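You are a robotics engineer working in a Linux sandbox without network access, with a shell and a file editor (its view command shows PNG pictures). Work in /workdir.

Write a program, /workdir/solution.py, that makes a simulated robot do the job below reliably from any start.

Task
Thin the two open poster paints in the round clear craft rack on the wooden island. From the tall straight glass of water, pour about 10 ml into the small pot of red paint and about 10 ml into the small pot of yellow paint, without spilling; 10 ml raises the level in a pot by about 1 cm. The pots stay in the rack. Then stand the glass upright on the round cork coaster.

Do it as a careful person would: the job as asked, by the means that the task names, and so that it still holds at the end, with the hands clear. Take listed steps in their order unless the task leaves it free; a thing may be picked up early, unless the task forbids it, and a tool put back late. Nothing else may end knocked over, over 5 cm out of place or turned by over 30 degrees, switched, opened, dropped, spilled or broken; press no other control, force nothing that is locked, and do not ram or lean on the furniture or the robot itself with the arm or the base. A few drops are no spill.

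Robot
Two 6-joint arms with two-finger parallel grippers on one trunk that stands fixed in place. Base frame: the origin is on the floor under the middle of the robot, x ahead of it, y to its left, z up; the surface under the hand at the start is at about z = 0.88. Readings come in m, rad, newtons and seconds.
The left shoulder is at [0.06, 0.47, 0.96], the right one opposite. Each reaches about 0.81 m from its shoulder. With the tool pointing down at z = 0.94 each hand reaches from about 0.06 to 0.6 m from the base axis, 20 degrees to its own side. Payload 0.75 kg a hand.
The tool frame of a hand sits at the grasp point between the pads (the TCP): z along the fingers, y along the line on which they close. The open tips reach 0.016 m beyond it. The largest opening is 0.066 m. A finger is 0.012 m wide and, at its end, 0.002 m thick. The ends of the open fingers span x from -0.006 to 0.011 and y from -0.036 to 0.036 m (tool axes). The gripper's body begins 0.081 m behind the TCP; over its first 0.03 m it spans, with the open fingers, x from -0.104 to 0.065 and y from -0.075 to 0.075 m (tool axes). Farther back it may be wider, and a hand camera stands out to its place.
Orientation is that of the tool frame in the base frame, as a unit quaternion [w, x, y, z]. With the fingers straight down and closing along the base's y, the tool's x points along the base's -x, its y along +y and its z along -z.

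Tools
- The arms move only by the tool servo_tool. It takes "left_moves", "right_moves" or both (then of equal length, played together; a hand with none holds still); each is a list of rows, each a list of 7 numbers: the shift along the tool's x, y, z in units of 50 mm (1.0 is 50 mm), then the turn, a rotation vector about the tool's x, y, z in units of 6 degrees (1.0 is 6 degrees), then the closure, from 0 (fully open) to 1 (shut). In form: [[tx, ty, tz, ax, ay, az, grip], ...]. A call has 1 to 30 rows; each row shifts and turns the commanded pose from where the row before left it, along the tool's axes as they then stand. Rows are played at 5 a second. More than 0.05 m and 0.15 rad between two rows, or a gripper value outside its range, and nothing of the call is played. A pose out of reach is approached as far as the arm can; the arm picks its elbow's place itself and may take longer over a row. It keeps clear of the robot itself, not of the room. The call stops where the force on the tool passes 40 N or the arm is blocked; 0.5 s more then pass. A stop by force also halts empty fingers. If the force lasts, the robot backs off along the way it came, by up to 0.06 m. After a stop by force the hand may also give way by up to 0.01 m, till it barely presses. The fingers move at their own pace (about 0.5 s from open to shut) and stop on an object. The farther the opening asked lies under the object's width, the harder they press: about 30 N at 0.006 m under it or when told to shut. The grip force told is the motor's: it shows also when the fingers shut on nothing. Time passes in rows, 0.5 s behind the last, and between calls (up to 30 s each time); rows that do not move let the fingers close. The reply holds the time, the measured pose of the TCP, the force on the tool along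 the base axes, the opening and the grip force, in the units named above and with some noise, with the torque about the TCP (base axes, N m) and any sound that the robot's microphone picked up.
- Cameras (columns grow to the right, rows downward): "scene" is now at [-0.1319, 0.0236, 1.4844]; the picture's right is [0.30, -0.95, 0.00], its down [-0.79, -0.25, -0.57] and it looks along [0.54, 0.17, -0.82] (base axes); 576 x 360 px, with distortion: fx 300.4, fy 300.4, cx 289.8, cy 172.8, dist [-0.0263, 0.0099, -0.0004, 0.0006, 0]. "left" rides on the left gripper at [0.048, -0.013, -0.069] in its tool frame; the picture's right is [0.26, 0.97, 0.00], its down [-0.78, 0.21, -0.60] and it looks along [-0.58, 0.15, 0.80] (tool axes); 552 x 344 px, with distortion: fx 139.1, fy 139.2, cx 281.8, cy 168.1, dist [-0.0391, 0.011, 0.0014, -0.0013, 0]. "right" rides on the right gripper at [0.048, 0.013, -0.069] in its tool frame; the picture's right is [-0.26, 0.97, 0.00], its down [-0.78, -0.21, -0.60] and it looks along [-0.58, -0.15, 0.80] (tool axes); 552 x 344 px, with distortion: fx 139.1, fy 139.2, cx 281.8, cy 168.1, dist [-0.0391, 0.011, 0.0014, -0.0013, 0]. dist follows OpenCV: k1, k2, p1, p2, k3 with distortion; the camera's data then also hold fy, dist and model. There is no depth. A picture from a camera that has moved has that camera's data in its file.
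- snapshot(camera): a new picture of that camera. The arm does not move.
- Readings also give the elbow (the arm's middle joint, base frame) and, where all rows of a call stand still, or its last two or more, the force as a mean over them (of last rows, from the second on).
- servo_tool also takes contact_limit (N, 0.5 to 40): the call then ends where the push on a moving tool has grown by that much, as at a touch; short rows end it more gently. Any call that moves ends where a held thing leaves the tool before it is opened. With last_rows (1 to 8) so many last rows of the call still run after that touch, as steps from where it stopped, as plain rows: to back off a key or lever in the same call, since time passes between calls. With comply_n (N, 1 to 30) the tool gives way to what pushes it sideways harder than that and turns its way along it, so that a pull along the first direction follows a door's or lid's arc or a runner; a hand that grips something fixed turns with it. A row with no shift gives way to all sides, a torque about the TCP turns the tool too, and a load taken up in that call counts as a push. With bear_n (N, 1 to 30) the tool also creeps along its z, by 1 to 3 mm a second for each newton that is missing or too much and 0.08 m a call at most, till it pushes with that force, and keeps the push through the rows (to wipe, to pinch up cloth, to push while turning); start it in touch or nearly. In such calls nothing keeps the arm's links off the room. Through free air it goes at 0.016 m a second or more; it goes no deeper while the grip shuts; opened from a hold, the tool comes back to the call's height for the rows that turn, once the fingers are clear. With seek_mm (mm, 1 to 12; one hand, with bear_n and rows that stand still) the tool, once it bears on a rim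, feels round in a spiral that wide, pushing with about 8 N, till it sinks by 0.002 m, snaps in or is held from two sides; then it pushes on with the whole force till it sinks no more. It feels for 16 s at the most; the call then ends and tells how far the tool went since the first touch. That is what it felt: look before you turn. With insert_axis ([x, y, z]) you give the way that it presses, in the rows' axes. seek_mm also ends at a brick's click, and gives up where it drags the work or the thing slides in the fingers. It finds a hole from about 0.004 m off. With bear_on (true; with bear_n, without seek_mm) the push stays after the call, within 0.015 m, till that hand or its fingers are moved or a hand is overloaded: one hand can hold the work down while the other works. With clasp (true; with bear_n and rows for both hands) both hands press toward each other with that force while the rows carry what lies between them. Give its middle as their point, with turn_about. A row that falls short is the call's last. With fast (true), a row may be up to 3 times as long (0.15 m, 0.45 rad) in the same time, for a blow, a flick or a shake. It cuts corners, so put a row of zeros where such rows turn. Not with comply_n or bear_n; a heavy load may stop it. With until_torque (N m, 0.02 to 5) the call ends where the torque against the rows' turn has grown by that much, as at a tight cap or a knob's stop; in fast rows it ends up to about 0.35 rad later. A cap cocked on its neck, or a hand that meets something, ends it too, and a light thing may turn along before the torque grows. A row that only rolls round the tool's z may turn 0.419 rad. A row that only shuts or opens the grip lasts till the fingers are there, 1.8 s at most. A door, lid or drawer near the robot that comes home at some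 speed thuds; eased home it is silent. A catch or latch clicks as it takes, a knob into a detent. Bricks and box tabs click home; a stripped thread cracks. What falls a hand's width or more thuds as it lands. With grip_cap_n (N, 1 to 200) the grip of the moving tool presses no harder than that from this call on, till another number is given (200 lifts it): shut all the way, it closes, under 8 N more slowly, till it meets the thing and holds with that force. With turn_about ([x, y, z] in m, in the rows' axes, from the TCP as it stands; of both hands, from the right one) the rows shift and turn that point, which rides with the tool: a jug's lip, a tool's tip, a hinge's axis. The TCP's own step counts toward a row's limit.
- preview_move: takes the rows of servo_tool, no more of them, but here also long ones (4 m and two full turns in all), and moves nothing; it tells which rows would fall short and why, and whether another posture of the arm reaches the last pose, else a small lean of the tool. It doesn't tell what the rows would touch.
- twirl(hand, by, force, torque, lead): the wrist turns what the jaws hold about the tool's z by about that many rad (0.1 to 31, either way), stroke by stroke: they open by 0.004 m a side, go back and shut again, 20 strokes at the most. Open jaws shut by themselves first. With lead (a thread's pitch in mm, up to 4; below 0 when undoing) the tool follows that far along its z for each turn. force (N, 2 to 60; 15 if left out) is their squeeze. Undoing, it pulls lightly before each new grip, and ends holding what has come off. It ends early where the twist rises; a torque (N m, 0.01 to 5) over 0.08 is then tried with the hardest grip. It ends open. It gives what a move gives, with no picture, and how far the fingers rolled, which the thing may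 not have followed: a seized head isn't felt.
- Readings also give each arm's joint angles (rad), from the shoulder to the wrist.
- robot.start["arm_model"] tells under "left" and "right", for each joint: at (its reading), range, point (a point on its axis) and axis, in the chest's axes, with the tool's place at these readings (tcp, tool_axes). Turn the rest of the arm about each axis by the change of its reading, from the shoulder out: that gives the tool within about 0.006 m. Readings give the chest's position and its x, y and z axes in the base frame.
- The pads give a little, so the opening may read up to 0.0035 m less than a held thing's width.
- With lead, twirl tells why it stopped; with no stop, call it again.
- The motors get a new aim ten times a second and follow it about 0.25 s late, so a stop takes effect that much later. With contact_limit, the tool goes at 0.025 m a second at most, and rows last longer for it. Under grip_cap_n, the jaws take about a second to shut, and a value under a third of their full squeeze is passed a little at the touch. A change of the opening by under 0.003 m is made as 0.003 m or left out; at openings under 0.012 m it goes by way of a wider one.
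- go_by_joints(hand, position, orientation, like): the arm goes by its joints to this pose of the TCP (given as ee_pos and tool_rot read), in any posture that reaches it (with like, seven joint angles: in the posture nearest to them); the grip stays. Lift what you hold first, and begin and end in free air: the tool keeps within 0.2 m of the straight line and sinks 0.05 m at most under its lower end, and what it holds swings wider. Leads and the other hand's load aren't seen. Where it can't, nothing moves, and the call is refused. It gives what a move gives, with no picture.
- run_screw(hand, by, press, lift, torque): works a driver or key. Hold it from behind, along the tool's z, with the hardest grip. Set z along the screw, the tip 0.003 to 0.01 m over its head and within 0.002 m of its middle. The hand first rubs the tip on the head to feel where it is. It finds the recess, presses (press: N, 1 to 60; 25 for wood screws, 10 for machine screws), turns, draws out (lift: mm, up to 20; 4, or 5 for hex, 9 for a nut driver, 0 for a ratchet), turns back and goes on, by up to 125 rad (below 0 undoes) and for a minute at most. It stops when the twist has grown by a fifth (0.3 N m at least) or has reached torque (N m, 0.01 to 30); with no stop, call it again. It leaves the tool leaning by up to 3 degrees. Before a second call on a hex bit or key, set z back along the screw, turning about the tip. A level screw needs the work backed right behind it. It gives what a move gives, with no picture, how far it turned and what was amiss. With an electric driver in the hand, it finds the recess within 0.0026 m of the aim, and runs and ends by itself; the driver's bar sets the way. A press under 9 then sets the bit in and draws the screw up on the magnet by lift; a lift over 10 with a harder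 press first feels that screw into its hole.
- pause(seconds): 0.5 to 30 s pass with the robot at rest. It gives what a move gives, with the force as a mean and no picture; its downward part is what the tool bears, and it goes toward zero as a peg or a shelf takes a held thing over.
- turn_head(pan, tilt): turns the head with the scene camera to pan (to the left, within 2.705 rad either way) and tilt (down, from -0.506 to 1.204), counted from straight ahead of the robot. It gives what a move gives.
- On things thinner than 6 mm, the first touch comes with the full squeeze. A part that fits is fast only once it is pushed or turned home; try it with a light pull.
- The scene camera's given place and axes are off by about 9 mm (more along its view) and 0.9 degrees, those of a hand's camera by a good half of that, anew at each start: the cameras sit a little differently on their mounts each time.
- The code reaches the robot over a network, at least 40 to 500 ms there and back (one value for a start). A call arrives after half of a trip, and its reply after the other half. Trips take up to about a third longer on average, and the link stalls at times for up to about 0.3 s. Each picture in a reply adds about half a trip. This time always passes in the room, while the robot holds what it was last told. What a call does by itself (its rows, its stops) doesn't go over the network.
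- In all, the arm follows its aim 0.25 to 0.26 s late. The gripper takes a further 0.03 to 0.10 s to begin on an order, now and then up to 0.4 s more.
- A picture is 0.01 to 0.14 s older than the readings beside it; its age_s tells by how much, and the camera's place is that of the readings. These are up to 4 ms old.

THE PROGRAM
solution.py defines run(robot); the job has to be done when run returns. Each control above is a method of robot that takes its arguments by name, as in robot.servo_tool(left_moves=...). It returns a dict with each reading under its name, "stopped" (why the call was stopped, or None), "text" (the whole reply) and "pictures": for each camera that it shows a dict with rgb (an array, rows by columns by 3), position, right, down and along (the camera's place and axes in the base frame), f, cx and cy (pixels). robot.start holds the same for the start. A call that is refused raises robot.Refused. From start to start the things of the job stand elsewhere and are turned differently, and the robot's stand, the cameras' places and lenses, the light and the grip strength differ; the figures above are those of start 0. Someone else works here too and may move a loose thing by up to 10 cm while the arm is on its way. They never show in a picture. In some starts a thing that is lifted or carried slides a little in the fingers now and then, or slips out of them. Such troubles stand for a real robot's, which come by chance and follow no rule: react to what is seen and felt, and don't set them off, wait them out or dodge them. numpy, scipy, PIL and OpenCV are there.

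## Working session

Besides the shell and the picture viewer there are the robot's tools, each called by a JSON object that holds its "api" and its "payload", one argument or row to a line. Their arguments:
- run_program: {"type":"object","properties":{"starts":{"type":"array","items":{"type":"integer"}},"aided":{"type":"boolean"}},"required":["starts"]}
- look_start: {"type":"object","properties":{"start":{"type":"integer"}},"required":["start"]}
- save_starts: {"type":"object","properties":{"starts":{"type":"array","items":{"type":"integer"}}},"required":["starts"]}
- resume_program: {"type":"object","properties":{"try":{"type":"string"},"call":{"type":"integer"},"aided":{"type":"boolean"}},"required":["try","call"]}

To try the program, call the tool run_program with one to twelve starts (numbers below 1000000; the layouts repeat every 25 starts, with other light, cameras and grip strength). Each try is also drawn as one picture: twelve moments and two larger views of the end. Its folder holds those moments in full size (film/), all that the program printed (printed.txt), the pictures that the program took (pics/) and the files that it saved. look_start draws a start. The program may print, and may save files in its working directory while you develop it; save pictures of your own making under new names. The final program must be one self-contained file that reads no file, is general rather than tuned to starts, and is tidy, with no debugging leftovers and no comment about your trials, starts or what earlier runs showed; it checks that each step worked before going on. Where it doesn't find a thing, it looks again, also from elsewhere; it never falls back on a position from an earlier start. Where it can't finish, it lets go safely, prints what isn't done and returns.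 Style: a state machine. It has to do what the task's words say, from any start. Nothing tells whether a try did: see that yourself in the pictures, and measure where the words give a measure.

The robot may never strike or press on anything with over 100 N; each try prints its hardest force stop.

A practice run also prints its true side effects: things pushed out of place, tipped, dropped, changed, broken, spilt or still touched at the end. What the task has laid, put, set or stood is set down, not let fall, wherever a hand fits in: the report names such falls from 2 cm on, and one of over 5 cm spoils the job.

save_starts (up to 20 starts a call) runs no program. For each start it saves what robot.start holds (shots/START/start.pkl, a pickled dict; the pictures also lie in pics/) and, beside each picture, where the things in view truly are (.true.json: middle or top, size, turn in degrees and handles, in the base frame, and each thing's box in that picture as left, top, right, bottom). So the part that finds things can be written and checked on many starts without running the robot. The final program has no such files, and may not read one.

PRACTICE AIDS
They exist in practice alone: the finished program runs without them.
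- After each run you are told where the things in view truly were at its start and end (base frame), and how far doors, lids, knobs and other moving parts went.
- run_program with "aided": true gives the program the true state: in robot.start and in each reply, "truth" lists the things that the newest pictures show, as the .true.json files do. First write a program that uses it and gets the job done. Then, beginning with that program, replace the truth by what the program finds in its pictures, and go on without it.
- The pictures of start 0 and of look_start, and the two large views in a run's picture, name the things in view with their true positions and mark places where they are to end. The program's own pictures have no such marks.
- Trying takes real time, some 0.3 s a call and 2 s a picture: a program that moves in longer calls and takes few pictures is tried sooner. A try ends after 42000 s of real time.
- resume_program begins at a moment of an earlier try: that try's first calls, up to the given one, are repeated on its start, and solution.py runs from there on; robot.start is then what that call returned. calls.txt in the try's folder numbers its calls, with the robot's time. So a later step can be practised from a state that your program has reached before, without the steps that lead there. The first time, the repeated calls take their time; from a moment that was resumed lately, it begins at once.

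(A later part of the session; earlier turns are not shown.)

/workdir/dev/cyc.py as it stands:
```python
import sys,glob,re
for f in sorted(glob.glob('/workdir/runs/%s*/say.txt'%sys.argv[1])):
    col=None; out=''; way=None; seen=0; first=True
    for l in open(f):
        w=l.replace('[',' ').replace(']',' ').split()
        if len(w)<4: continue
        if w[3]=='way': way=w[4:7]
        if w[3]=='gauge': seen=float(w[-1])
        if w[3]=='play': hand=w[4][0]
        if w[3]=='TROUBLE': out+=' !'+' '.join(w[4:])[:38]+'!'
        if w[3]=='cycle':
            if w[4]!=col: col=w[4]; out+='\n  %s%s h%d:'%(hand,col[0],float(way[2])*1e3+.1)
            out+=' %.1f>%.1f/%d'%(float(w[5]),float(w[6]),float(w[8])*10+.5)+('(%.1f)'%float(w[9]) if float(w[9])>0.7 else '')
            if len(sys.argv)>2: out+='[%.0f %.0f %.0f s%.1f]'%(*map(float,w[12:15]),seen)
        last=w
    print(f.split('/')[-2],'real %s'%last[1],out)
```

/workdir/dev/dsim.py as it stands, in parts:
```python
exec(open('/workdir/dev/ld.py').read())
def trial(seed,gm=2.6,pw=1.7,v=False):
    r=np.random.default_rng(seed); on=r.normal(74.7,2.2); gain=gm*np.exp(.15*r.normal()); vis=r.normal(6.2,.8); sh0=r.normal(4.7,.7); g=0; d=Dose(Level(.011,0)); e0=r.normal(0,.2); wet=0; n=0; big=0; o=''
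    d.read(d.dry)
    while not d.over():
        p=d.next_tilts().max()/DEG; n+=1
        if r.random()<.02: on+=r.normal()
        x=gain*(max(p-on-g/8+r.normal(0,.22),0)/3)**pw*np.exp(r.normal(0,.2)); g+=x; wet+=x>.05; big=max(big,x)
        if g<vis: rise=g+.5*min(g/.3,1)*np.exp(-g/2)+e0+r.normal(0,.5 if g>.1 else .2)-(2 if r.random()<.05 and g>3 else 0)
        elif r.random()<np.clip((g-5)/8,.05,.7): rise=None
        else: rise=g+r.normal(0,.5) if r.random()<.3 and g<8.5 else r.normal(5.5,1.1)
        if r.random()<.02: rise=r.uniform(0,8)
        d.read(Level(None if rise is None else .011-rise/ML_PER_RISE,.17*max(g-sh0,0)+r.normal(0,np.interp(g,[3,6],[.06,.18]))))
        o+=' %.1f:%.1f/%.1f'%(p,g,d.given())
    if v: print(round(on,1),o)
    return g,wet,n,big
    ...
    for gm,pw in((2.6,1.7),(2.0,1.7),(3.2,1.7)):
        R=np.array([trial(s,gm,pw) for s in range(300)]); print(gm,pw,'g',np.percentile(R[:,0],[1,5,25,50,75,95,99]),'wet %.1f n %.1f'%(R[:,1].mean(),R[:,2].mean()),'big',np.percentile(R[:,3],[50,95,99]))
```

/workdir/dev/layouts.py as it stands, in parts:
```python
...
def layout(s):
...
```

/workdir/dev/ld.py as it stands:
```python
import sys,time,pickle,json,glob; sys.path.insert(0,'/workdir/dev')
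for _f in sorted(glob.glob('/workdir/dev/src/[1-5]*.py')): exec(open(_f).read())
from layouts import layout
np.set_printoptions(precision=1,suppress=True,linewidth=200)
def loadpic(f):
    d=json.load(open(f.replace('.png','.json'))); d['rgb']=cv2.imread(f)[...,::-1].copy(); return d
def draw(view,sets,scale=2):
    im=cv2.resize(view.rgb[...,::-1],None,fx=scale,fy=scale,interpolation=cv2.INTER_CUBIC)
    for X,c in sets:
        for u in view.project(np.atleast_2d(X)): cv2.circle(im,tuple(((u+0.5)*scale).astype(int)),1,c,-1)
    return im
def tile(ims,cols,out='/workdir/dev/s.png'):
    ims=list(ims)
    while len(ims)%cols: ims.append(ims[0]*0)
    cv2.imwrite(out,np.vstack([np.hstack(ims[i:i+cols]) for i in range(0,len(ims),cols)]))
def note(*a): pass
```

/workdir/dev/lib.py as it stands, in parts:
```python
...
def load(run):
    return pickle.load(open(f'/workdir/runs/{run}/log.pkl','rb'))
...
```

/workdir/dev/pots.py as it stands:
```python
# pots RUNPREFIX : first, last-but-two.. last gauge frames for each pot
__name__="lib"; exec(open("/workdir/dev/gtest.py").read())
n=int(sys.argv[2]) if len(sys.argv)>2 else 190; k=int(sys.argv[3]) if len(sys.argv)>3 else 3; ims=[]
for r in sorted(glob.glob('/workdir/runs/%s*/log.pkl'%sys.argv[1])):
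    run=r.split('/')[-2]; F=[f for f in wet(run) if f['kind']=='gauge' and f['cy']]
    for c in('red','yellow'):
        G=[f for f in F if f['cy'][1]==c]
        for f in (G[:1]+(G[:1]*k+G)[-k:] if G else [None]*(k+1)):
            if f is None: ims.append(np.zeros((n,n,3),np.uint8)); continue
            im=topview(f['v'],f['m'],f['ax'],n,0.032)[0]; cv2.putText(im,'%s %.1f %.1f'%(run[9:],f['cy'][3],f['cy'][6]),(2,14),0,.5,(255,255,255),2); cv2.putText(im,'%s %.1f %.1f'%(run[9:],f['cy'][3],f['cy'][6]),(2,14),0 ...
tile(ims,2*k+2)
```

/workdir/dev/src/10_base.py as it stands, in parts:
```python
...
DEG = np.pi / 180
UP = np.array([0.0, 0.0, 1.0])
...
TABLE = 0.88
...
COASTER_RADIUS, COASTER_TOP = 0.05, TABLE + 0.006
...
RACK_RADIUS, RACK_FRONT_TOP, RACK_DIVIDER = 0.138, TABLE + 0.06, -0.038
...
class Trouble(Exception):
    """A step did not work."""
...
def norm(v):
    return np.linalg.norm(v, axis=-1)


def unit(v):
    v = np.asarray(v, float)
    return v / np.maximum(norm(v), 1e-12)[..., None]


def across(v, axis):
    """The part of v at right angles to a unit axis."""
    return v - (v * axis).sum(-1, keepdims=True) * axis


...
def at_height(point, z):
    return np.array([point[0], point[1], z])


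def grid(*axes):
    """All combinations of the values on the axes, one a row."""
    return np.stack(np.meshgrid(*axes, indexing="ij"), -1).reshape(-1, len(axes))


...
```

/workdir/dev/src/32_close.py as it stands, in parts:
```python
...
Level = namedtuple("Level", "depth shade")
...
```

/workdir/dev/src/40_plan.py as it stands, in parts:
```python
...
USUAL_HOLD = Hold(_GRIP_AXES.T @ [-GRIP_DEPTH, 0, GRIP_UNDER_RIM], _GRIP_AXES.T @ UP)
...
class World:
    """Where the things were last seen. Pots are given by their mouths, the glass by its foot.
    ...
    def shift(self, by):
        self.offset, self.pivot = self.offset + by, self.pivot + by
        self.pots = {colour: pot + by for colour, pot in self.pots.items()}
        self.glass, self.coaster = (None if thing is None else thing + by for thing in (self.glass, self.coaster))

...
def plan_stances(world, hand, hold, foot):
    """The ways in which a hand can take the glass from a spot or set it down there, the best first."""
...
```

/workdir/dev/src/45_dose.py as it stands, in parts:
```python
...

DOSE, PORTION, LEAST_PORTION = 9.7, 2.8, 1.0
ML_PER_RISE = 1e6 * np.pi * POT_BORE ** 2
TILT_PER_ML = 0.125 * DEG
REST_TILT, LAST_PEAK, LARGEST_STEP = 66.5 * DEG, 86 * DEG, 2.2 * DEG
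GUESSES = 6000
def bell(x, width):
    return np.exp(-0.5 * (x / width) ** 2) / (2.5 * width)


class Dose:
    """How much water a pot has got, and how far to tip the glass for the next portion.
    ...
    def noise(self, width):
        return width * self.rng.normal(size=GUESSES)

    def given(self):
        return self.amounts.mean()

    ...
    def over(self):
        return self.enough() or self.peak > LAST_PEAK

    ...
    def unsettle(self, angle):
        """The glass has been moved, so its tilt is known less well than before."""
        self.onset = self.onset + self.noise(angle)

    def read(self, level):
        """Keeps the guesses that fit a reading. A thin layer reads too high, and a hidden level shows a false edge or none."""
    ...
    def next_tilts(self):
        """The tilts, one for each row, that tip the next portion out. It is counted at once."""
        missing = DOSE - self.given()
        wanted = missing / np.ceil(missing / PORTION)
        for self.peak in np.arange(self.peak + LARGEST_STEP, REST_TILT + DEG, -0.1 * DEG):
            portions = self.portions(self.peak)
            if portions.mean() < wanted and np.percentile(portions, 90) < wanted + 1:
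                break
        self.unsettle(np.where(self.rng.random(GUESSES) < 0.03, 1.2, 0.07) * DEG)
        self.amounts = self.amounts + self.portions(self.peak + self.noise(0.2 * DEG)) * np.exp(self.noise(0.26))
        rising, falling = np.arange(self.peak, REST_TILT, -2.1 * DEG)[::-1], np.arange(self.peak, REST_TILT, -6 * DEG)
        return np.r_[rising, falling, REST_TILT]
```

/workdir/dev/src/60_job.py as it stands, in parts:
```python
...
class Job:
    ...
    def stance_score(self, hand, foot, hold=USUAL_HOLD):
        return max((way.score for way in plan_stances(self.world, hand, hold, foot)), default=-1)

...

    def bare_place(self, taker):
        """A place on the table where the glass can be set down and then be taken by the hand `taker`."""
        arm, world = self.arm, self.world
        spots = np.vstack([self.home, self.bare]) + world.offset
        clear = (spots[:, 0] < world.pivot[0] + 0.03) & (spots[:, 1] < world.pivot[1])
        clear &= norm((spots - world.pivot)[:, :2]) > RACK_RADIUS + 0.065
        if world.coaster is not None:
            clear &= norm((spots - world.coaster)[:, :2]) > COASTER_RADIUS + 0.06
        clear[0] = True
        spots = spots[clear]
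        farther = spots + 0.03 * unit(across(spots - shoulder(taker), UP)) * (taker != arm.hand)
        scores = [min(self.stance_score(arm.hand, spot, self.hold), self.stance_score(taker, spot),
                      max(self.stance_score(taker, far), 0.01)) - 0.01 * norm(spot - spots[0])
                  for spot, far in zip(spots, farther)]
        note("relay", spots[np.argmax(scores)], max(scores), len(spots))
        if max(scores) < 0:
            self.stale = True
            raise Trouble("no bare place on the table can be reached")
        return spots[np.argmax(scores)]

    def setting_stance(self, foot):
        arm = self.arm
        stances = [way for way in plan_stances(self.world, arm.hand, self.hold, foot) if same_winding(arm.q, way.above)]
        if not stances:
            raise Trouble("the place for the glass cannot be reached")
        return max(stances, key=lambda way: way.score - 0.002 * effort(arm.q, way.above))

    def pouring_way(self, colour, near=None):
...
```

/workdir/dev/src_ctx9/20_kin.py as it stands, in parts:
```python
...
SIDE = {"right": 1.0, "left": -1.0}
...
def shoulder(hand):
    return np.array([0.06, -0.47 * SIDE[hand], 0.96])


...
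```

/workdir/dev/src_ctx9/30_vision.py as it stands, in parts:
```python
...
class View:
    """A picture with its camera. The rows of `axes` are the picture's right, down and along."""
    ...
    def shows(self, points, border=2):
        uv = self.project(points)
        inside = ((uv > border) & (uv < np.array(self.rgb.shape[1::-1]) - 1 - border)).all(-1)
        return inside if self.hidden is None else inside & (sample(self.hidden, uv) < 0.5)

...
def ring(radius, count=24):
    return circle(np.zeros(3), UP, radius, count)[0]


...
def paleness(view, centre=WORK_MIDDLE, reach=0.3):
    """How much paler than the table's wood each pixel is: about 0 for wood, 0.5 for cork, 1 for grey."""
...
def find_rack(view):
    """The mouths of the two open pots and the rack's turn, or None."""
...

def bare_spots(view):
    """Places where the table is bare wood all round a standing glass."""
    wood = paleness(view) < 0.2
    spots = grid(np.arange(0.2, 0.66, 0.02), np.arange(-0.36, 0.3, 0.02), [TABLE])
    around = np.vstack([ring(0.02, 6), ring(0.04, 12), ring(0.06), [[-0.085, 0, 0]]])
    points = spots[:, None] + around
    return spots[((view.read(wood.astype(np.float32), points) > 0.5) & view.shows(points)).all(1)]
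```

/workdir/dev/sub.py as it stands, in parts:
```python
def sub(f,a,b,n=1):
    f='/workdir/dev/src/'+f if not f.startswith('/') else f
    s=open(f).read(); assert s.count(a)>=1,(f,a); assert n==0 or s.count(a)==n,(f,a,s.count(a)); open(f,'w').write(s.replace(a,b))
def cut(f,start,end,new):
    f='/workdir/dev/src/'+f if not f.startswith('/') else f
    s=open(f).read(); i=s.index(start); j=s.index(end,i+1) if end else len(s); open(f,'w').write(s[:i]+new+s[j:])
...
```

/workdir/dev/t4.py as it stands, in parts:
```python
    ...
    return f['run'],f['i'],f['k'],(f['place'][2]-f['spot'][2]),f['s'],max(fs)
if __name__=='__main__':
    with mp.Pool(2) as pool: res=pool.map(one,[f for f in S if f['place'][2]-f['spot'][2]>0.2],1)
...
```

```bash
cd /workdir/dev; cat > relmap.py <<'E'
exec(open('/workdir/dev/lib.py').read())
run=sys.argv[1]; s=int(run.split('start')[1])%25; L=load(run); T=layout(s)
pic=[e[2]['pictures']['scene'] for e in L if e[0]=='snapshot' and 'scene' in e[2]['pictures']][0]; v=View(pic)
pots,yaw=find_rack(v); w=World(pots,yaw); off=(T['yellow']-pots['yellow'])*[1,1,0]; print('off',off*1e3,'pivot',w.pivot+off); w.shift(off)
w.coaster=at_height(T['coaster'],COASTER_TOP); wood=(paleness(v)<0.2).astype(np.float32); B=bare_spots(v)+off
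xs=np.arange(0.56,0.30,-0.01); ys=np.arange(0.04,-0.25,-0.01)+ (w.pivot[1]-0.1).round(2)
print('    '+''.join('%4d'%round(y*100) for y in ys))
for x in xs:
    row=''
    for y in ys:
        p=np.array([x,y,TABLE]); 
        if norm((p-w.pivot)[:2])<RACK_RADIUS+0.031: row+='   R'; continue
        if v.read(wood,(p-off)[None])[0]<.5: row+='   ~'; continue
        sc=min(max((k.score for k in plan_stances(w,h,USUAL_HOLD,p)),default=-1) for h in SIDE)
        row+=('%3d'%(sc*1e3) if sc>-1 else '  .')+('*' if norm(B-p).min()<0.0075 else ' ')
    print('%3d '%round(x*100)+row)
E
python relmap.py 027_start131
```

```text
off [23. 16. -0.] pivot [0.5 0.1 0.9]
       4   3   2   1   0  -1  -2  -3  -4  -5  -6  -7  -8  -9 -10 -11 -12 -13 -14 -15 -16 -17 -18 -19 -20 -21 -22 -23 -24
 56    R   R   R   R   R   R   R   R   R   R   R  .   .   .   .   .   .   .   .   .   .   .   .   .   .    ~   ~   ~   ~
 55    R   R   R   R   R   R   R   R   R   R   R  .   .   .   .   .   .   .   .   .   .   .   .   .    ~   ~   ~   ~   ~
 54    R   R   R   R   R   R   R   R   R   R   R  .   .   .   .   .   .   .   .   .   .   .   .   .   .    ~   ~   ~   ~
 53    R   R   R   R   R   R   R   R   R   R   R  .   .   .   .   .   .   .   .   .   .   .   .   .   .    ~   ~   ~   ~
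 52    R   R   R   R   R   R   R   R   R   R   R  .   .   .   .   .   .   .   .   .   .   .   .   .   .   .    ~   ~   ~
 51    R   R   R   R   R   R   R   R   R   R   R  .   .   .   .   .   .   .   .   .   .   .   .   .   .   .   .    ~   ~
 50    R   R   R   R   R   R   R   R   R   R   R  .   .*  .*  .*  .*  .*  .*  .*  .*  .   .   .   .   .   .   .   .   . 
 49    R   R   R   R   R   R   R   R   R   R   R  .   .   .   .   .   .   .   .   .   .   .   .   .   .   .   .   .   . 
 48    R   R   R   R   R   R   R   R   R   R  .   7  12*  .*  .*  .*  .*  .*  .*  .*  .*  .*  .   .   .   .   .   .   . 
 47    R   R   R   R   R   R   R   R   R   R  7  13  19   .   .   .   .   .   .   .   .   .   .   .   .   .   .   .   . 
 46    R   R   R   R   R   R   R   R   R 20  20  18  24  24   .   .   .   .   .   .   .   .   .   .   .   .   .   .   . 
 45    R   R   R   R   R   R   R   R   R 24  24  24  24  24  24   .   .   .   .   .   .   .   .   .   .   .   .   .   . 
 44    R   R   R   R   R   R   R   R 24  24  24  24  24  24  24  24   .   .   .   .   .   .   .   .   .   .   .   .   . 
 43    R   R   R   R   R   R   R 24  24  24  24  24  24  24  24  24   .   .   .   .   .   .   .   .   .   .   .   .   . 
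 42    R   R   R   R   R   R 24  24  24  24  24  24  24  24  24  24  24   .   .   .   .   .   .   .   .   .   .   .   . 
 41    R   R   R   R   R 24  24  24  24  24  24  24  24  24  24  24  24   .   .   .   .   .   .   .   .   .   .   .   . 
 40    R   R   R   R 24  24  24  24  24  24  24  24  24  24  24  24  24  24   .   .   .   .   .   .   .   .   .   .   . 
 39    R   R 24  24  24  24  24  24  24  24  24  24  24  24  24  24  24  24  24   .   .   .   .   .   .   .   .   .   . 
 38  24  24  24    ~   ~   ~ 24  24  24    ~   ~   ~   ~ 24  24  24    ~   ~   ~   ~  .   .   .   .    ~   ~   ~   ~  . 
 37    ~   ~   ~   ~   ~   ~   ~   ~   ~   ~   ~   ~   ~   ~   ~   ~   ~   ~   ~   ~   ~   ~   ~   ~   ~   ~   ~   ~   ~
 36    ~   ~   ~   ~   ~   ~   ~   ~   ~   ~   ~   ~   ~   ~   ~   ~   ~   ~   ~   ~   ~   ~   ~   ~   ~   ~   ~   ~   ~
 35    ~   ~   ~   ~   ~   ~   ~   ~   ~   ~   ~   ~   ~   ~   ~   ~   ~   ~   ~   ~   ~   ~   ~   ~   ~   ~   ~   ~   ~
 34    ~   ~   ~   ~   ~   ~   ~   ~   ~   ~   ~   ~   ~   ~   ~   ~   ~   ~   ~   ~   ~   ~   ~   ~   ~   ~   ~   ~   ~
 33    ~   ~   ~   ~   ~   ~   ~   ~   ~   ~   ~   ~   ~   ~   ~   ~   ~   ~   ~   ~   ~   ~   ~   ~   ~   ~   ~   ~   ~
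 32    ~   ~   ~   ~   ~   ~   ~   ~   ~   ~   ~   ~   ~   ~   ~   ~   ~   ~   ~   ~   ~   ~   ~   ~   ~   ~   ~   ~   ~
 31    ~   ~   ~   ~   ~   ~   ~   ~   ~   ~   ~   ~   ~   ~   ~   ~   ~   ~   ~   ~   ~   ~   ~   ~   ~   ~   ~   ~   ~
 30    ~   ~   ~   ~   ~   ~   ~   ~   ~   ~   ~   ~   ~   ~   ~   ~   ~   ~   ~   ~   ~   ~   ~   ~   ~   ~   ~   ~   ~
```

```bash
cd /workdir/dev; python cyc.py 026 | grep -v "^026" | cut -c1-220; python cyc.py 024 | grep -v "^024" | cut -c1-200; python pots.py 026 160 2
```

```text
  lr h15: 70.5>9.8/0 72.7>9.9/0 74.9>9.8/1 77.1>7.6/0(1.5) 78.4>6.3/1(3.7) 78.3>6.3/1(4.8) 78.5>4.9/7(7.6) 78.5>5.5/9(9.5)
  ry h15: 70.5>11.4/0 72.7>11.4/0 74.9>11.4/0 77.1>10.2/0(0.8) 78.7>3.6/3(6.5) 77.6>3.3/6(8.3) 77.6>0.0/9(9.8)
  rr h18: 70.5>10.6/0 72.7>10.3/0 74.9>10.4/0 77.1>10.4/0 79.3>9.3/0(1.0) 80.6>5.5/0(4.6) 80.7>3.6/0(6.7) 80.2>2.7/4(7.8) 80.8>0.0/9(9.8)
  ry h15: 70.5>11.6/0 72.7>11.8/0 74.9>11.9/0 77.1>10.3/1(0.8) 78.6>10.0/0(1.8) 79.8>6.4/0(4.9) 79.8>5.8/1(6.4) 79.6>4.9/2(7.2) 80.7>0.0/12(10.4)
  rr h18: 70.5>10.2/0 72.7>10.5/1 74.9>10.7/0 77.1>8.7/1(1.0) 78.4>3.3/4(6.5) 77.3>2.7/7(7.8) 77.8>0.0/13(10.6)
  ry h18: 70.5>11.5/0 72.7>11.5/0 74.9>11.7/0 77.1>10.8/0 79.1>5.7/0(4.4) 79.2>0.0/6(8.3) 78.3>0.0/10(10.0)
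  rr h15: 70.5>11.2/0 72.7>11.0/0 74.9>11.1/1 77.1>10.3/0 78.9>8.3/0(2.7) 79.2>6.2/0(4.9) 79.6>3.4/3(7.4) 79.8>7.8/3(8.7)
  ry h15: 70.5>12.0/0 72.7>11.8/0 74.9>11.8/0 77.1>9.2/0(2.1) 77.9>6.9/1(5.1) 77.9>5.0/2(6.9) 78.6>3.1/9(9.3) !the coaster is not under the glass!
  rr h18: 70.5>9.9/0 72.7>10.2/0 74.9>10.3/0 77.1>10.4/1 79.3>3.8/1(2.7) 79.2>3.6/11(9.5)
  ry h15: 70.5>12.1/0 72.7>11.9/0 74.9>11.9/1 77.1>10.4/1(1.2) 78.2>9.6/1(2.6) 78.9>7.4/0(4.6) 79.4>5.7/0(6.5) 79.0>5.4/0(7.2) 80.2>3.9/5(8.5) 79.5>3.7/8(9.0)
  lr h24: 70.5>10.2/0 72.7>10.2/0 74.9>10.3/0 77.1>8.6/0(1.0) 78.4>4.8/-1(4.8) 78.4>5.4/4(7.2) 78.7>0.0/12(10.7)
  ry h15: 70.5>11.1/0 72.7>11.3/-1 74.9>11.2/0 77.1>11.1/0 79.3>9.8/-1(0.9) 80.7>6.7/0(4.1) 80.4>3.8/0(6.4) 80.3>3.2/3(7.8) 80.8>0.0/11(10.0)
  rr h18: 70.5>10.2/0 72.7>10.4/0 74.9>10.3/0 77.1>9.1/0 78.8>2.7/1(3.5) 78.8>0.0/9(9.7)
  ry h15: 70.5>12.1/0 72.7>12.1/1 74.9>12.1/1 77.1>10.1/0(1.4) 78.6>5.8/0(5.6) 78.0>4.6/1(7.3) 78.6>3.4/6(9.0)
  rr h18: 70.5>9.2/0 72.7>10.2/1 74.9>9.0/0 77.1>9.4/0 79.3>7.0/0(1.6) 80.6>5.0/7(5.8) 80.0>0.0/9(9.7)
  ry h15: 70.5>11.5/0 72.7>11.5/0 74.9>11.6/0 77.1>11.4/0 79.3>10.3/0(0.9) 80.7>3.9/3(6.4) 79.7>3.9/8(8.3) 79.2>0.0/9(9.8)
  rr h18: 70.5>9.3/0 72.7>9.5/1 74.9>9.4/0 77.1>7.5/1(1.2) 78.2>5.6/0(3.5) 78.3>5.0/4(6.1) 78.2>4.4/8(8.3) 78.0>5.6/5(8.6) 78.0>4.1/7(9.1)
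  ry h15: 70.5>12.0/0 72.7>12.1/0 74.9>12.0/0 77.1>10.1/0(1.4) 78.5>8.2/1(3.9) 78.2>8.1/1(4.9) 79.1>6.0/0(6.1) 79.0>6.1/4(7.3) 79.9>2.9/11(9.6)
  lr h18: 70.5>10.3/0 72.7>10.3/1 74.9>10.3/1 77.1>7.0/1(2.5) 77.6>4.3/1(5.8) 77.3>2.7/7(7.8) 77.5>0.0/11(10.2)
  ry h15: 70.5>11.2/0 72.7>11.2/0 74.9>11.0/1 77.1>10.3/0 78.9>8.4/0(2.6) 79.3>5.2/0(5.6) 79.2>4.3/1(7.0) 80.1>5.4/6(9.1)
  lr h18: 70.5>10.9/0 72.7>11.1/0 74.9>10.1/0 76.9>8.0/0(2.7) 77.2>6.1/0(4.8) 77.6>3.4/3(7.3) 77.9>0.0/12(10.4)
  ry h18: 70.5>11.1/0 72.7>11.3/1 74.9>11.5/0 77.1>11.1/0 79.3>7.9/1(2.5) 79.8>5.9/0(5.1) 79.9>3.6/7(7.6) 80.0>0.0/10(10.0)
  rr h18: 70.5>9.8/0 72.7>9.7/0 74.9>9.8/0 77.1>9.9/0 79.3>6.0/0(2.7) 79.7>3.3/5(6.6) 78.9>5.7/9(8.6) 78.5>4.4/9(9.6)
  ry h18: 70.5>11.0/0 72.7>10.9/0 74.9>10.9/1 77.1>11.0/0 79.3>8.2/1(2.2) 80.1>4.8/0(5.6) 79.8>3.5/4(7.5) 80.2>3.5/6(8.8)
  lr h18: 70.5>10.5/0 72.7>10.5/0 74.9>10.4/0 77.1>9.9/1 79.2>8.2/1(2.2) 79.9>5.4/3(5.4) 79.7>6.2/6(7.7) 79.9>5.1/10(9.9)
  ry h15: 70.5>11.0/0 72.7>11.2/0 74.9>11.2/0 77.1>11.1/1 79.3>11.1/0 81.5>9.6/0(1.1) 82.7>5.0/1(5.2) 82.5>3.3/3(7.6) 82.7>2.9/8(8.8)
  lr h18: 70.5>11.5/0 72.7>11.8/0 74.9>10.1/1(0.8) 76.4>9.9/1(1.8) 77.6>10.0/0(2.8) 78.2>9.6/0(2.4) 79.5>9.7/1(3.3) 80.1>10.1/0(2.5) 81.5>10.2/0(2.8) 82.6>10.1/0(1.8) 84.8>8.6/1(3.3) 85.1>8.9/0(3.6) 8
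  lr h18: 70.5>9.9/0 72.7>10.0/0 74.9>10.2/1 77.1>10.2/0 79.3>8.6/0(0.9) 80.7>6.9/0(2.9) 81.1>5.6/0(4.5) 81.8>4.3/7(7.7) 81.5>4.4/8(9.4)
  ry h18: 70.5>11.6/0 72.7>11.9/0 74.9>11.5/0 77.1>11.7/0 79.3>7.9/1(2.8) 79.6>7.5/0(4.5) 80.3>4.6/1(6.7) 79.7>2.9/3(8.2) 79.9>3.0/6(9.0)
  lr h18: 70.5>10.6/0 72.7>10.5/0 74.9>9.5/1 76.6>5.7/1(4.5) 76.7>3.1/9(7.8) 76.3>2.9/7(8.9)
  ry h18: 70.5>11.5/0 72.7>11.3/0 74.9>11.3/0 77.1>8.9/0(2.1) 77.9>6.0/1(5.4) 77.7>3.7/2(7.5) 78.1>3.5/7(8.9)
  lr h18: 70.5>10.7/0 72.7>10.5/1 74.9>10.5/0 77.1>8.0/1(2.2) 77.9>5.1/0(5.3) 77.8>3.1/3(7.4) 78.1>3.8/3(8.6) 77.5>3.7/3(7.3) 79.7>0.0/10(10.2)
  ry h15: 70.5>11.3/0 72.7>11.2/0 74.9>11.2/0 77.1>10.2/0(0.7) 78.8>8.5/0(2.7) 79.2>5.2/0(5.6) 79.1>4.0/3(7.3) 79.7>0.0/12(10.3)
  lr h18: 70.5>10.7/0 72.7>10.7/0 !the lip is no longer over the red pot! 72.7>10.8/0 !the lip is no longer over the red pot! 72.7>10.6/0 74.9>10.6/0 77.1>9.6/0 78.8>4.4/3(6.0) 78.0>3.2/8(7.9) 78.2>0.
  ry h18: 70.5>11.7/0 72.7>11.5/0 74.9>11.9/0 77.1>10.8/0 78.8>9.0/0(2.6) 79.3>7.5/0(4.3) 80.0>5.7/1(6.3) 79.6>5.9/3(7.4) 80.4>5.0/8(9.2)
  lr h15: 70.5>10.2/0 72.7>10.1/1 74.9>10.1/1 77.1>8.7/0(1.0) 78.4>9.2/0(1.5) 79.9>5.6/3(5.3) 79.6>7.7/7(7.6) 79.8>0.0/11(10.7) !no bare place on the table can be reac!
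  ry h18: 70.5>11.9/0 72.7>11.8/0 74.9>11.7/0 77.1>11.9/0 79.3>9.3/0(2.0) 80.2>6.1/3(5.8) 79.8>3.7/5(7.9) 79.8>3.7/7(9.0)
  lr h18: 70.5>8.9/0 72.7>9.6/0 74.9>6.0/1(2.1) 75.7>4.6/1(4.6) 75.9>4.1/2(6.4) 75.1>3.7/4(6.8) !the level in the red pot does not show! !the glass slid in the fingers! !the glass slid in the fingers!
  ry h15: 70.5>11.4/0 72.7>11.6/0 74.9>11.4/0 77.1>11.2/0 79.3>7.1/-1(3.9) 78.7>5.6/1(5.8) 78.9>4.7/2(7.0) 79.9>2.7/11(9.4)
  lr h18: 70.5>10.4/0 72.7>10.3/0 74.9>10.3/0 77.1>9.8/0 79.2>7.2/0(3.0) 79.3>5.5/3(5.3) 79.5>5.9/6(7.5) 79.7>3.6/10(9.8)
  ry h18: 70.5>11.7/0 72.7>11.3/0 74.9>11.2/0 77.1>11.3/0 79.3>10.0/0(1.4) 80.7>9.0/0(2.9) 81.0>5.8/0(5.5) 81.1>4.2/1(7.2) 81.7>2.7/9(9.4)
```

View /workdir/dev/s.png

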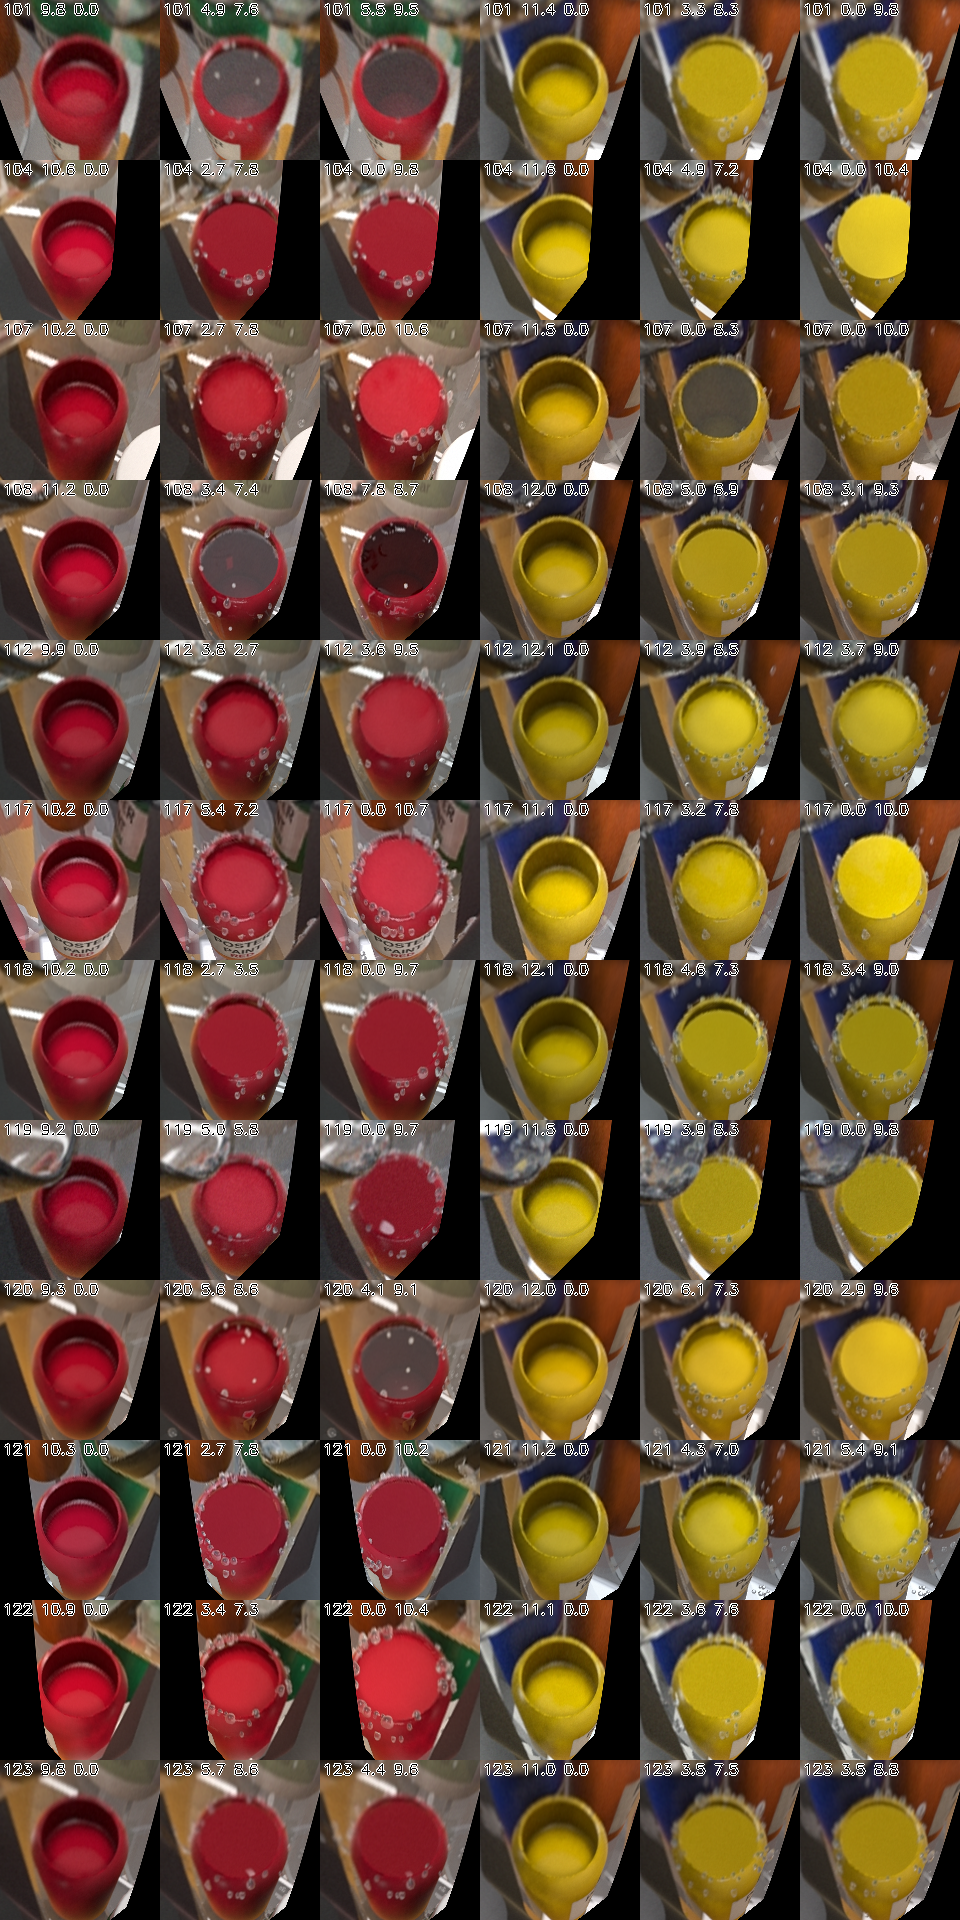

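```bash
cd /workdir/dev; cp -r src src_ctx10; cat sub.py; cat > dsim2.py <<'E'
exec(open('/workdir/dev/ld.py').read())
GUESSES=1500
def trial(seed,v=False):
    r=np.random.default_rng(seed); on=r.normal(74.7,2.2); gain=2.6*np.exp(.17*r.normal()); full=r.normal(11.2,.35); vis=r.normal(6.4,.8); sh0=r.normal(4.9,.7); g=0
    dry=(full+r.normal(-.4,.6))*1e-3; d=Dose(Level(dry,0)); e0=r.normal(-.2,.4); wet=0; n=0; o=''; grey=False
    d.read(d.dry)
    while not d.over():
        p=d.next_tilts().max()/DEG; n+=1
        if r.random()<.02: on+=r.normal()
        x=gain*(max(p-on-g/8+r.normal(0,.25),0)/3)**1.7*np.exp(r.normal(0,.2 if r.random()<.85 else .5)); g+=x; wet+=x>.05
        if r.random()<.3: grey=r.random()<.2 and g>1
        if g<vis: rise=g+.5*min(g/.3,1)*np.exp(-g/2)+e0*(g>.1)+r.normal(0,.5 if g>.1 else .2)-(2 if r.random()<.05 and g>3 else 0)
        elif r.random()<.8/(1+np.exp(-(g-full+1.6)/.5)): rise=None
        else: rise=g+e0+r.normal(0,.5) if r.random()<.4 and g<full-2.5 else r.normal(6,1.1)
        if r.random()<.02: rise=r.uniform(0,8)
        sh=.17*max(g-sh0,0)+r.normal(0,np.interp(g,[3,6],[.06,.18]))
        if grey: sh=min(sh,r.normal(.55,.2))
        d.read(Level(None if rise is None else dry-rise/ML_PER_RISE,sh))
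        o+=' %.1f:%.1f/%.1f'%(p,g,d.given())
    if v: print(round(on,1),o)
    return g,wet,n,g-full-.5,d.given()
def rep(name,N=500):
    R=np.array([trial(s) for s in range(N)]); print(name,'g',np.percentile(R[:,0],[1,5,25,50,75,95,99]),'wet %.1f'%R[:,1].mean(),'over %.1f%% >1: %.1f%%  <8 %.1f%% <7 %.1f%% bias %.2f'%(100*(R[:,3]>0).mean(),100*(R[:,3]>1).mean(),100*(R[:,0]<8).mean(),100*(R[:,0]<7).mean(),(R[:,0]-R[:,4]).mean()),flush=True)
if __name__=='__main__': rep('now')
E
time python dsim2.py
```

```text
def sub(f,a,b,n=1):
    f='/workdir/dev/src/'+f if not f.startswith('/') else f
    s=open(f).read(); assert s.count(a)>=1,(f,a); assert n==0 or s.count(a)==n,(f,a,s.count(a)); open(f,'w').write(s.replace(a,b))
def cut(f,start,end,new):
    f='/workdir/dev/src/'+f if not f.startswith('/') else f
    s=open(f).read(); i=s.index(start); j=s.index(end,i+1) if end else len(s); open(f,'w').write(s[:i]+new+s[j:])
B,K,V,C,P,A,J='10_base.py','20_kin.py','30_vision.py','32_close.py','40_plan.py','50_arm.py','60_job.py'
now g [ 7.9  8.7  9.5 10.3 11.2 12.8 14.2] wet 5.1 over 15.8% >1: 5.4%  <8 1.6% <7 0.2% bias 0.73
real	0m2.659s
user	0m2.764s
sys	0m0.048s
```

```bash
cd /workdir/dev; cat > dsim3.py <<'E'
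__name__='x'; exec(open('/workdir/dev/dsim2.py').read())
O=dict(edge=None,grey=0,cap=None,pct=90,slack=1)
def read(self, level):
    amounts = self.amounts
    hidden = amounts > self.hidden_from
    edgeless = np.where(hidden, np.clip((amounts - 5) / 8, 0.05, 0.7), 0.01) if O['edge'] is None else np.interp(amounts,O['edge'],[0.005,0.7])
    if level.depth is None: fit = edgeless
    else:
        rise = ML_PER_RISE * (self.dry.depth - level.depth)
        film = 0.5 * np.minimum(amounts / 0.3, 1) * np.exp(-amounts / 2)
        true, false = bell(rise - amounts - film, np.where(amounts < 0.1, 0.35, 0.7)), bell(rise - np.clip(amounts - 2, 0, 5.5), 1.2)
        fit = (1 - edgeless) * (true + np.where(hidden, 0.7, 0.08) * (false - true)) + 0.004
    paler = 0.17 * np.maximum(amounts - 4.7, 0); w=np.interp(amounts, [3, 6], [0.1, 0.22]); s=level.shade - self.dry.shade
    fit = fit * ((1-O['grey'])*bell(s-paler, w) + O['grey']*bell(s-np.minimum(paler,0.5),w) + 0.03)
    kept = self.rng.choice(GUESSES, GUESSES, p=fit / fit.sum())
    self.onset, self.gush, self.hidden_from, self.amounts = (g[kept] for g in (self.onset, self.gush, self.hidden_from, amounts))
def next_tilts(self):
    missing = DOSE - self.given()
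    wanted = missing / np.ceil(missing / PORTION)
    step=LARGEST_STEP if O['cap'] is None else np.interp(self.given(),[0.5,6],[LARGEST_STEP,O['cap']*DEG])
    for self.peak in np.arange(self.peak + step, REST_TILT + DEG, -0.1 * DEG):
        portions = self.portions(self.peak)
        if portions.mean() < wanted and np.percentile(portions, O['pct']) < wanted + O['slack']: break
    self.unsettle(np.where(self.rng.random(GUESSES) < 0.03, 1.2, 0.07) * DEG)
    self.amounts = self.amounts + self.portions(self.peak + self.noise(0.2 * DEG)) * np.exp(self.noise(0.26))
    return np.array([self.peak])
Dose.read=read; Dose.next_tilts=next_tilts
N=1500
rep('now',N)
O['edge']=[8,10.5]; rep('edge',N)
O['grey']=.25; rep('grey',N)
O['cap']=.8; rep('cap.8',N)
O['cap']=.6; rep('cap.6',N)
O['cap']=.7
for DOSE,LEAST_PORTION,PORTION in ((9.4,1,2.8),(9.2,.8,2.8),(9.2,.8,2.2),(9.0,.6,2.2),(9.0,.8,2.5),(9.0,1.0,2.5)): rep('%s %s %s'%(DOSE,LEAST_PORTION,PORTION),N)
E
time python dsim3.py
```

```text
now g [ 7.8  8.5  9.5 10.3 11.2 12.9 15.5] wet 5.0 over 15.4% >1: 5.7%  <8 1.5% <7 0.1% bias 0.71
edge g [ 7.8  8.4  9.4 10.1 11.  12.6 15.5] wet 4.9 over 12.3% >1: 4.9%  <8 1.9% <7 0.1% bias 0.46
grey g [ 7.7  8.3  9.3 10.  10.9 12.6 14.9] wet 4.9 over 11.0% >1: 4.8%  <8 2.1% <7 0.1% bias 0.32
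cap.8 g [ 7.7  8.3  9.2 10.  10.9 12.4 14.5] wet 4.9 over 10.5% >1: 4.1%  <8 2.5% <7 0.1% bias 0.32
cap.6 g [ 7.6  8.3  9.2  9.9 10.9 12.4 14.5] wet 4.9 over 10.3% >1: 4.1%  <8 2.4% <7 0.1% bias 0.33
9.4 1 2.8 g [ 7.4  8.   8.9  9.7 10.6 12.2 14.3] wet 4.8 over 8.1% >1: 3.0%  <8 5.3% <7 0.3% bias 0.34
9.2 0.8 2.8 g [ 7.2  7.9  8.9  9.6 10.5 12.  13.8] wet 4.8 over 6.5% >1: 2.7%  <8 5.5% <7 0.3% bias 0.33
9.2 0.8 2.2 g [ 7.4  7.9  8.9  9.5 10.3 11.6 13.2] wet 5.5 over 4.6% >1: 1.5%  <8 6.3% <7 0.3% bias 0.30
9.0 0.6 2.2 g [ 7.3  7.8  8.7  9.4 10.2 11.5 13.5] wet 5.5 over 4.2% >1: 1.9%  <8 7.4% <7 0.4% bias 0.32
9.0 0.8 2.5 g [ 7.1  7.7  8.7  9.4 10.2 11.7 13.5] wet 5.0 over 4.8% >1: 1.9%  <8 9.7% <7 0.9% bias 0.32
9.0 1.0 2.5 g [ 6.9  7.6  8.5  9.3 10.1 11.6 13.5] wet 4.9 over 4.5% >1: 1.9%  <8 11.9% <7 1.4% bias 0.32
real	1m5.005s
user	1m4.729s
sys	0m0.080s
```

```bash
cd /workdir/dev; cat > e13.py <<'E'
exec(open('sub.py').read()); D='45_dose.py'
sub(D,"DOSE, PORTION, LEAST_PORTION = 9.7, 2.8, 1.0","DOSE, PORTION, LEAST_PORTION = 9.5, 2.3, 0.8")
sub(D,"REST_TILT, LAST_PEAK, LARGEST_STEP = 66.5 * DEG, 86 * DEG, 2.2 * DEG","REST_TILT, LAST_PEAK = 66.5 * DEG, 86 * DEG\nSTEP_WHEN_DRY, STEP_WHEN_HIDDEN = 2.2 * DEG, 0.7 * DEG")
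cut(D,"    def read(self, level):","    def next_tilts",'''    def read(self, level):
        """Keeps the guesses that fit a reading.

        A thin layer reads too high. A hidden level shows a false edge, and one near the brim none at all.
        The band pales as the pot fills, but less so where the surface looks grey.
        """
        amounts = self.amounts
        fit = np.interp(amounts, [8, 10.5], [0.005, 0.7])
        if level.depth is not None:
            rise = ML_PER_RISE * (self.dry.depth - level.depth)
            film = 0.5 * np.minimum(amounts / 0.3, 1) * np.exp(-amounts / 2)
            true = bell(rise - amounts - film, np.where(amounts < 0.1, 0.35, 0.7))
            false = bell(rise - np.clip(amounts - 2, 0, 5.5), 1.2)
            fit = (1 - fit) * (true + np.where(amounts > self.hidden_from, 0.7, 0.08) * (false - true)) + 0.004
        paled, expected = level.shade - self.dry.shade, 0.17 * np.maximum(amounts - 4.7, 0)
        width = np.interp(amounts, [3, 6], [0.1, 0.22])
        fit = fit * (0.75 * bell(paled - expected, width) + 0.25 * bell(paled - np.minimum(expected, 0.5), width) + 0.03)
        kept = self.rng.choice(GUESSES, GUESSES, p=fit / fit.sum())
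        self.onset, self.gush, self.hidden_from, self.amounts = (
            guesses[kept] for guesses in (self.onset, self.gush, self.hidden_from, amounts))

''')
sub(D,"        for self.peak in np.arange(self.peak + LARGEST_STEP,","        step = np.interp(self.given(), [0.5, 6], [STEP_WHEN_DRY, STEP_WHEN_HIDDEN])\n        for self.peak in np.arange(self.peak + step,")
# relay places
cut(V,"def bare_spots(view):",None,'''def bare_spots(view):
    """Places where the table is bare wood all round a standing glass."""
    wood = (paleness(view) < 0.2).astype(np.float32)
    spots = grid(np.arange(0.2, 0.66, 0.01), np.arange(-0.36, 0.3, 0.01), [TABLE])
    points = spots[:, None] + np.vstack([ring(0.02, 6), ring(0.04, 12), ring(0.056)])
    return spots[((view.read(wood, points) > 0.5) & view.shows(points)).all(1)]


''')
cut(J,"    def bare_place(self, taker):","    def setting_stance",'''    def bare_place(self, taker):
        """A place on the table where the glass can be set down and then be taken by the hand `taker`.

        It lies near where the glass stood and, as far as the arms reach, well in from the table's edge.
        """
        arm, world = self.arm, self.world
        home, spots = self.home + world.offset, self.bare + world.offset
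        inland = spots[:, 0].min() + 0.035
        clear = (spots[:, 0] < world.pivot[0] + 0.03) & (spots[:, 1] < world.pivot[1])
        clear &= (norm((spots - world.pivot)[:, :2]) > RACK_RADIUS + 0.065) & (norm(spots - shoulder(taker)) < 0.71)
        if world.coaster is not None:
            clear &= norm((spots - world.coaster)[:, :2]) > COASTER_RADIUS + 0.06

        def worth(spot):
            farther = spot + 0.03 * unit(across(spot - shoulder(taker), UP)) * (taker != arm.hand)
            return (min(self.stance_score(arm.hand, spot, self.hold), self.stance_score(taker, spot),
                        max(self.stance_score(taker, farther), 0.016))
                    - 0.01 * norm(spot - home) - 0.2 * max(inland - spot[0], 0))

        spot = max([home, *spots[clear][::clear.sum() // 70 + 1]], key=worth)
        note("relay", spot, worth(spot), clear.sum())
        if worth(spot) < -0.01:
            self.stale = True
            raise Trouble("no bare place on the table can be reached")
        return spot

''')
E
python e13.py; python build.py wet; python - <<'E'
__name__='x'; exec(open('/workdir/dev/dsim2.py').read()); rep('new',1500)
E
cat rel.py
```

```text
1746 lines
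new g [ 7.6  8.2  9.1  9.8 10.6 12.  13.4] wet 5.5 over 6.6% >1: 2.2%  <8 3.7% <7 0.1% bias 0.29
exec(open('/workdir/dev/lib.py').read())
for r in sorted(sum((glob.glob('/workdir/runs/%s*/log.pkl'%p) for p in sys.argv[1:]),[])):
    run=r.split('/')[-2]; L=load(run); N=[e[1] for e in L if e[0]=='note']; hd=None; P=[]; st=None; lowered=False
    for n in N:
        if n[0]=='STATE': st=n[1]; lowered=False
        if n[0]=='hold': hd=holdof(n)
        if n[0]=='play': P.append(n)
        if n[0]=='lower': lowered=True; k0=len(P)-1
        if n[0]=='rim' and lowered:
            lowered=False; h=P[k0][1]; p0,R0=forward(h,P[k0][3])[:2]; rim0=p0+R0@hd.rim; F=np.column_stack([unit(across(R0[:,2],UP)),np.cross(UP,unit(across(R0[:,2],UP))),UP])
            o=''
            for p in P[k0+1:]:
                a,R=forward(h,p[3])[:2]; o+=' %s g%d'%(np.round((a-p0)@F*1e3).astype(int),p[5]*1e3)
            print(run[9:],st[:5],h[0],'x%.2f'%p0[0],'q5 %.1f'%P[k0][3][4],'lag',np.round(P[k0][4]).astype(int),'tilt',np.round((R0@hd.axis)@F/DEG)[:2].astype(int),o,'moved',np.round((np.array(n[1])*1e-3-rim0)@F*1e3).astype(int))
```

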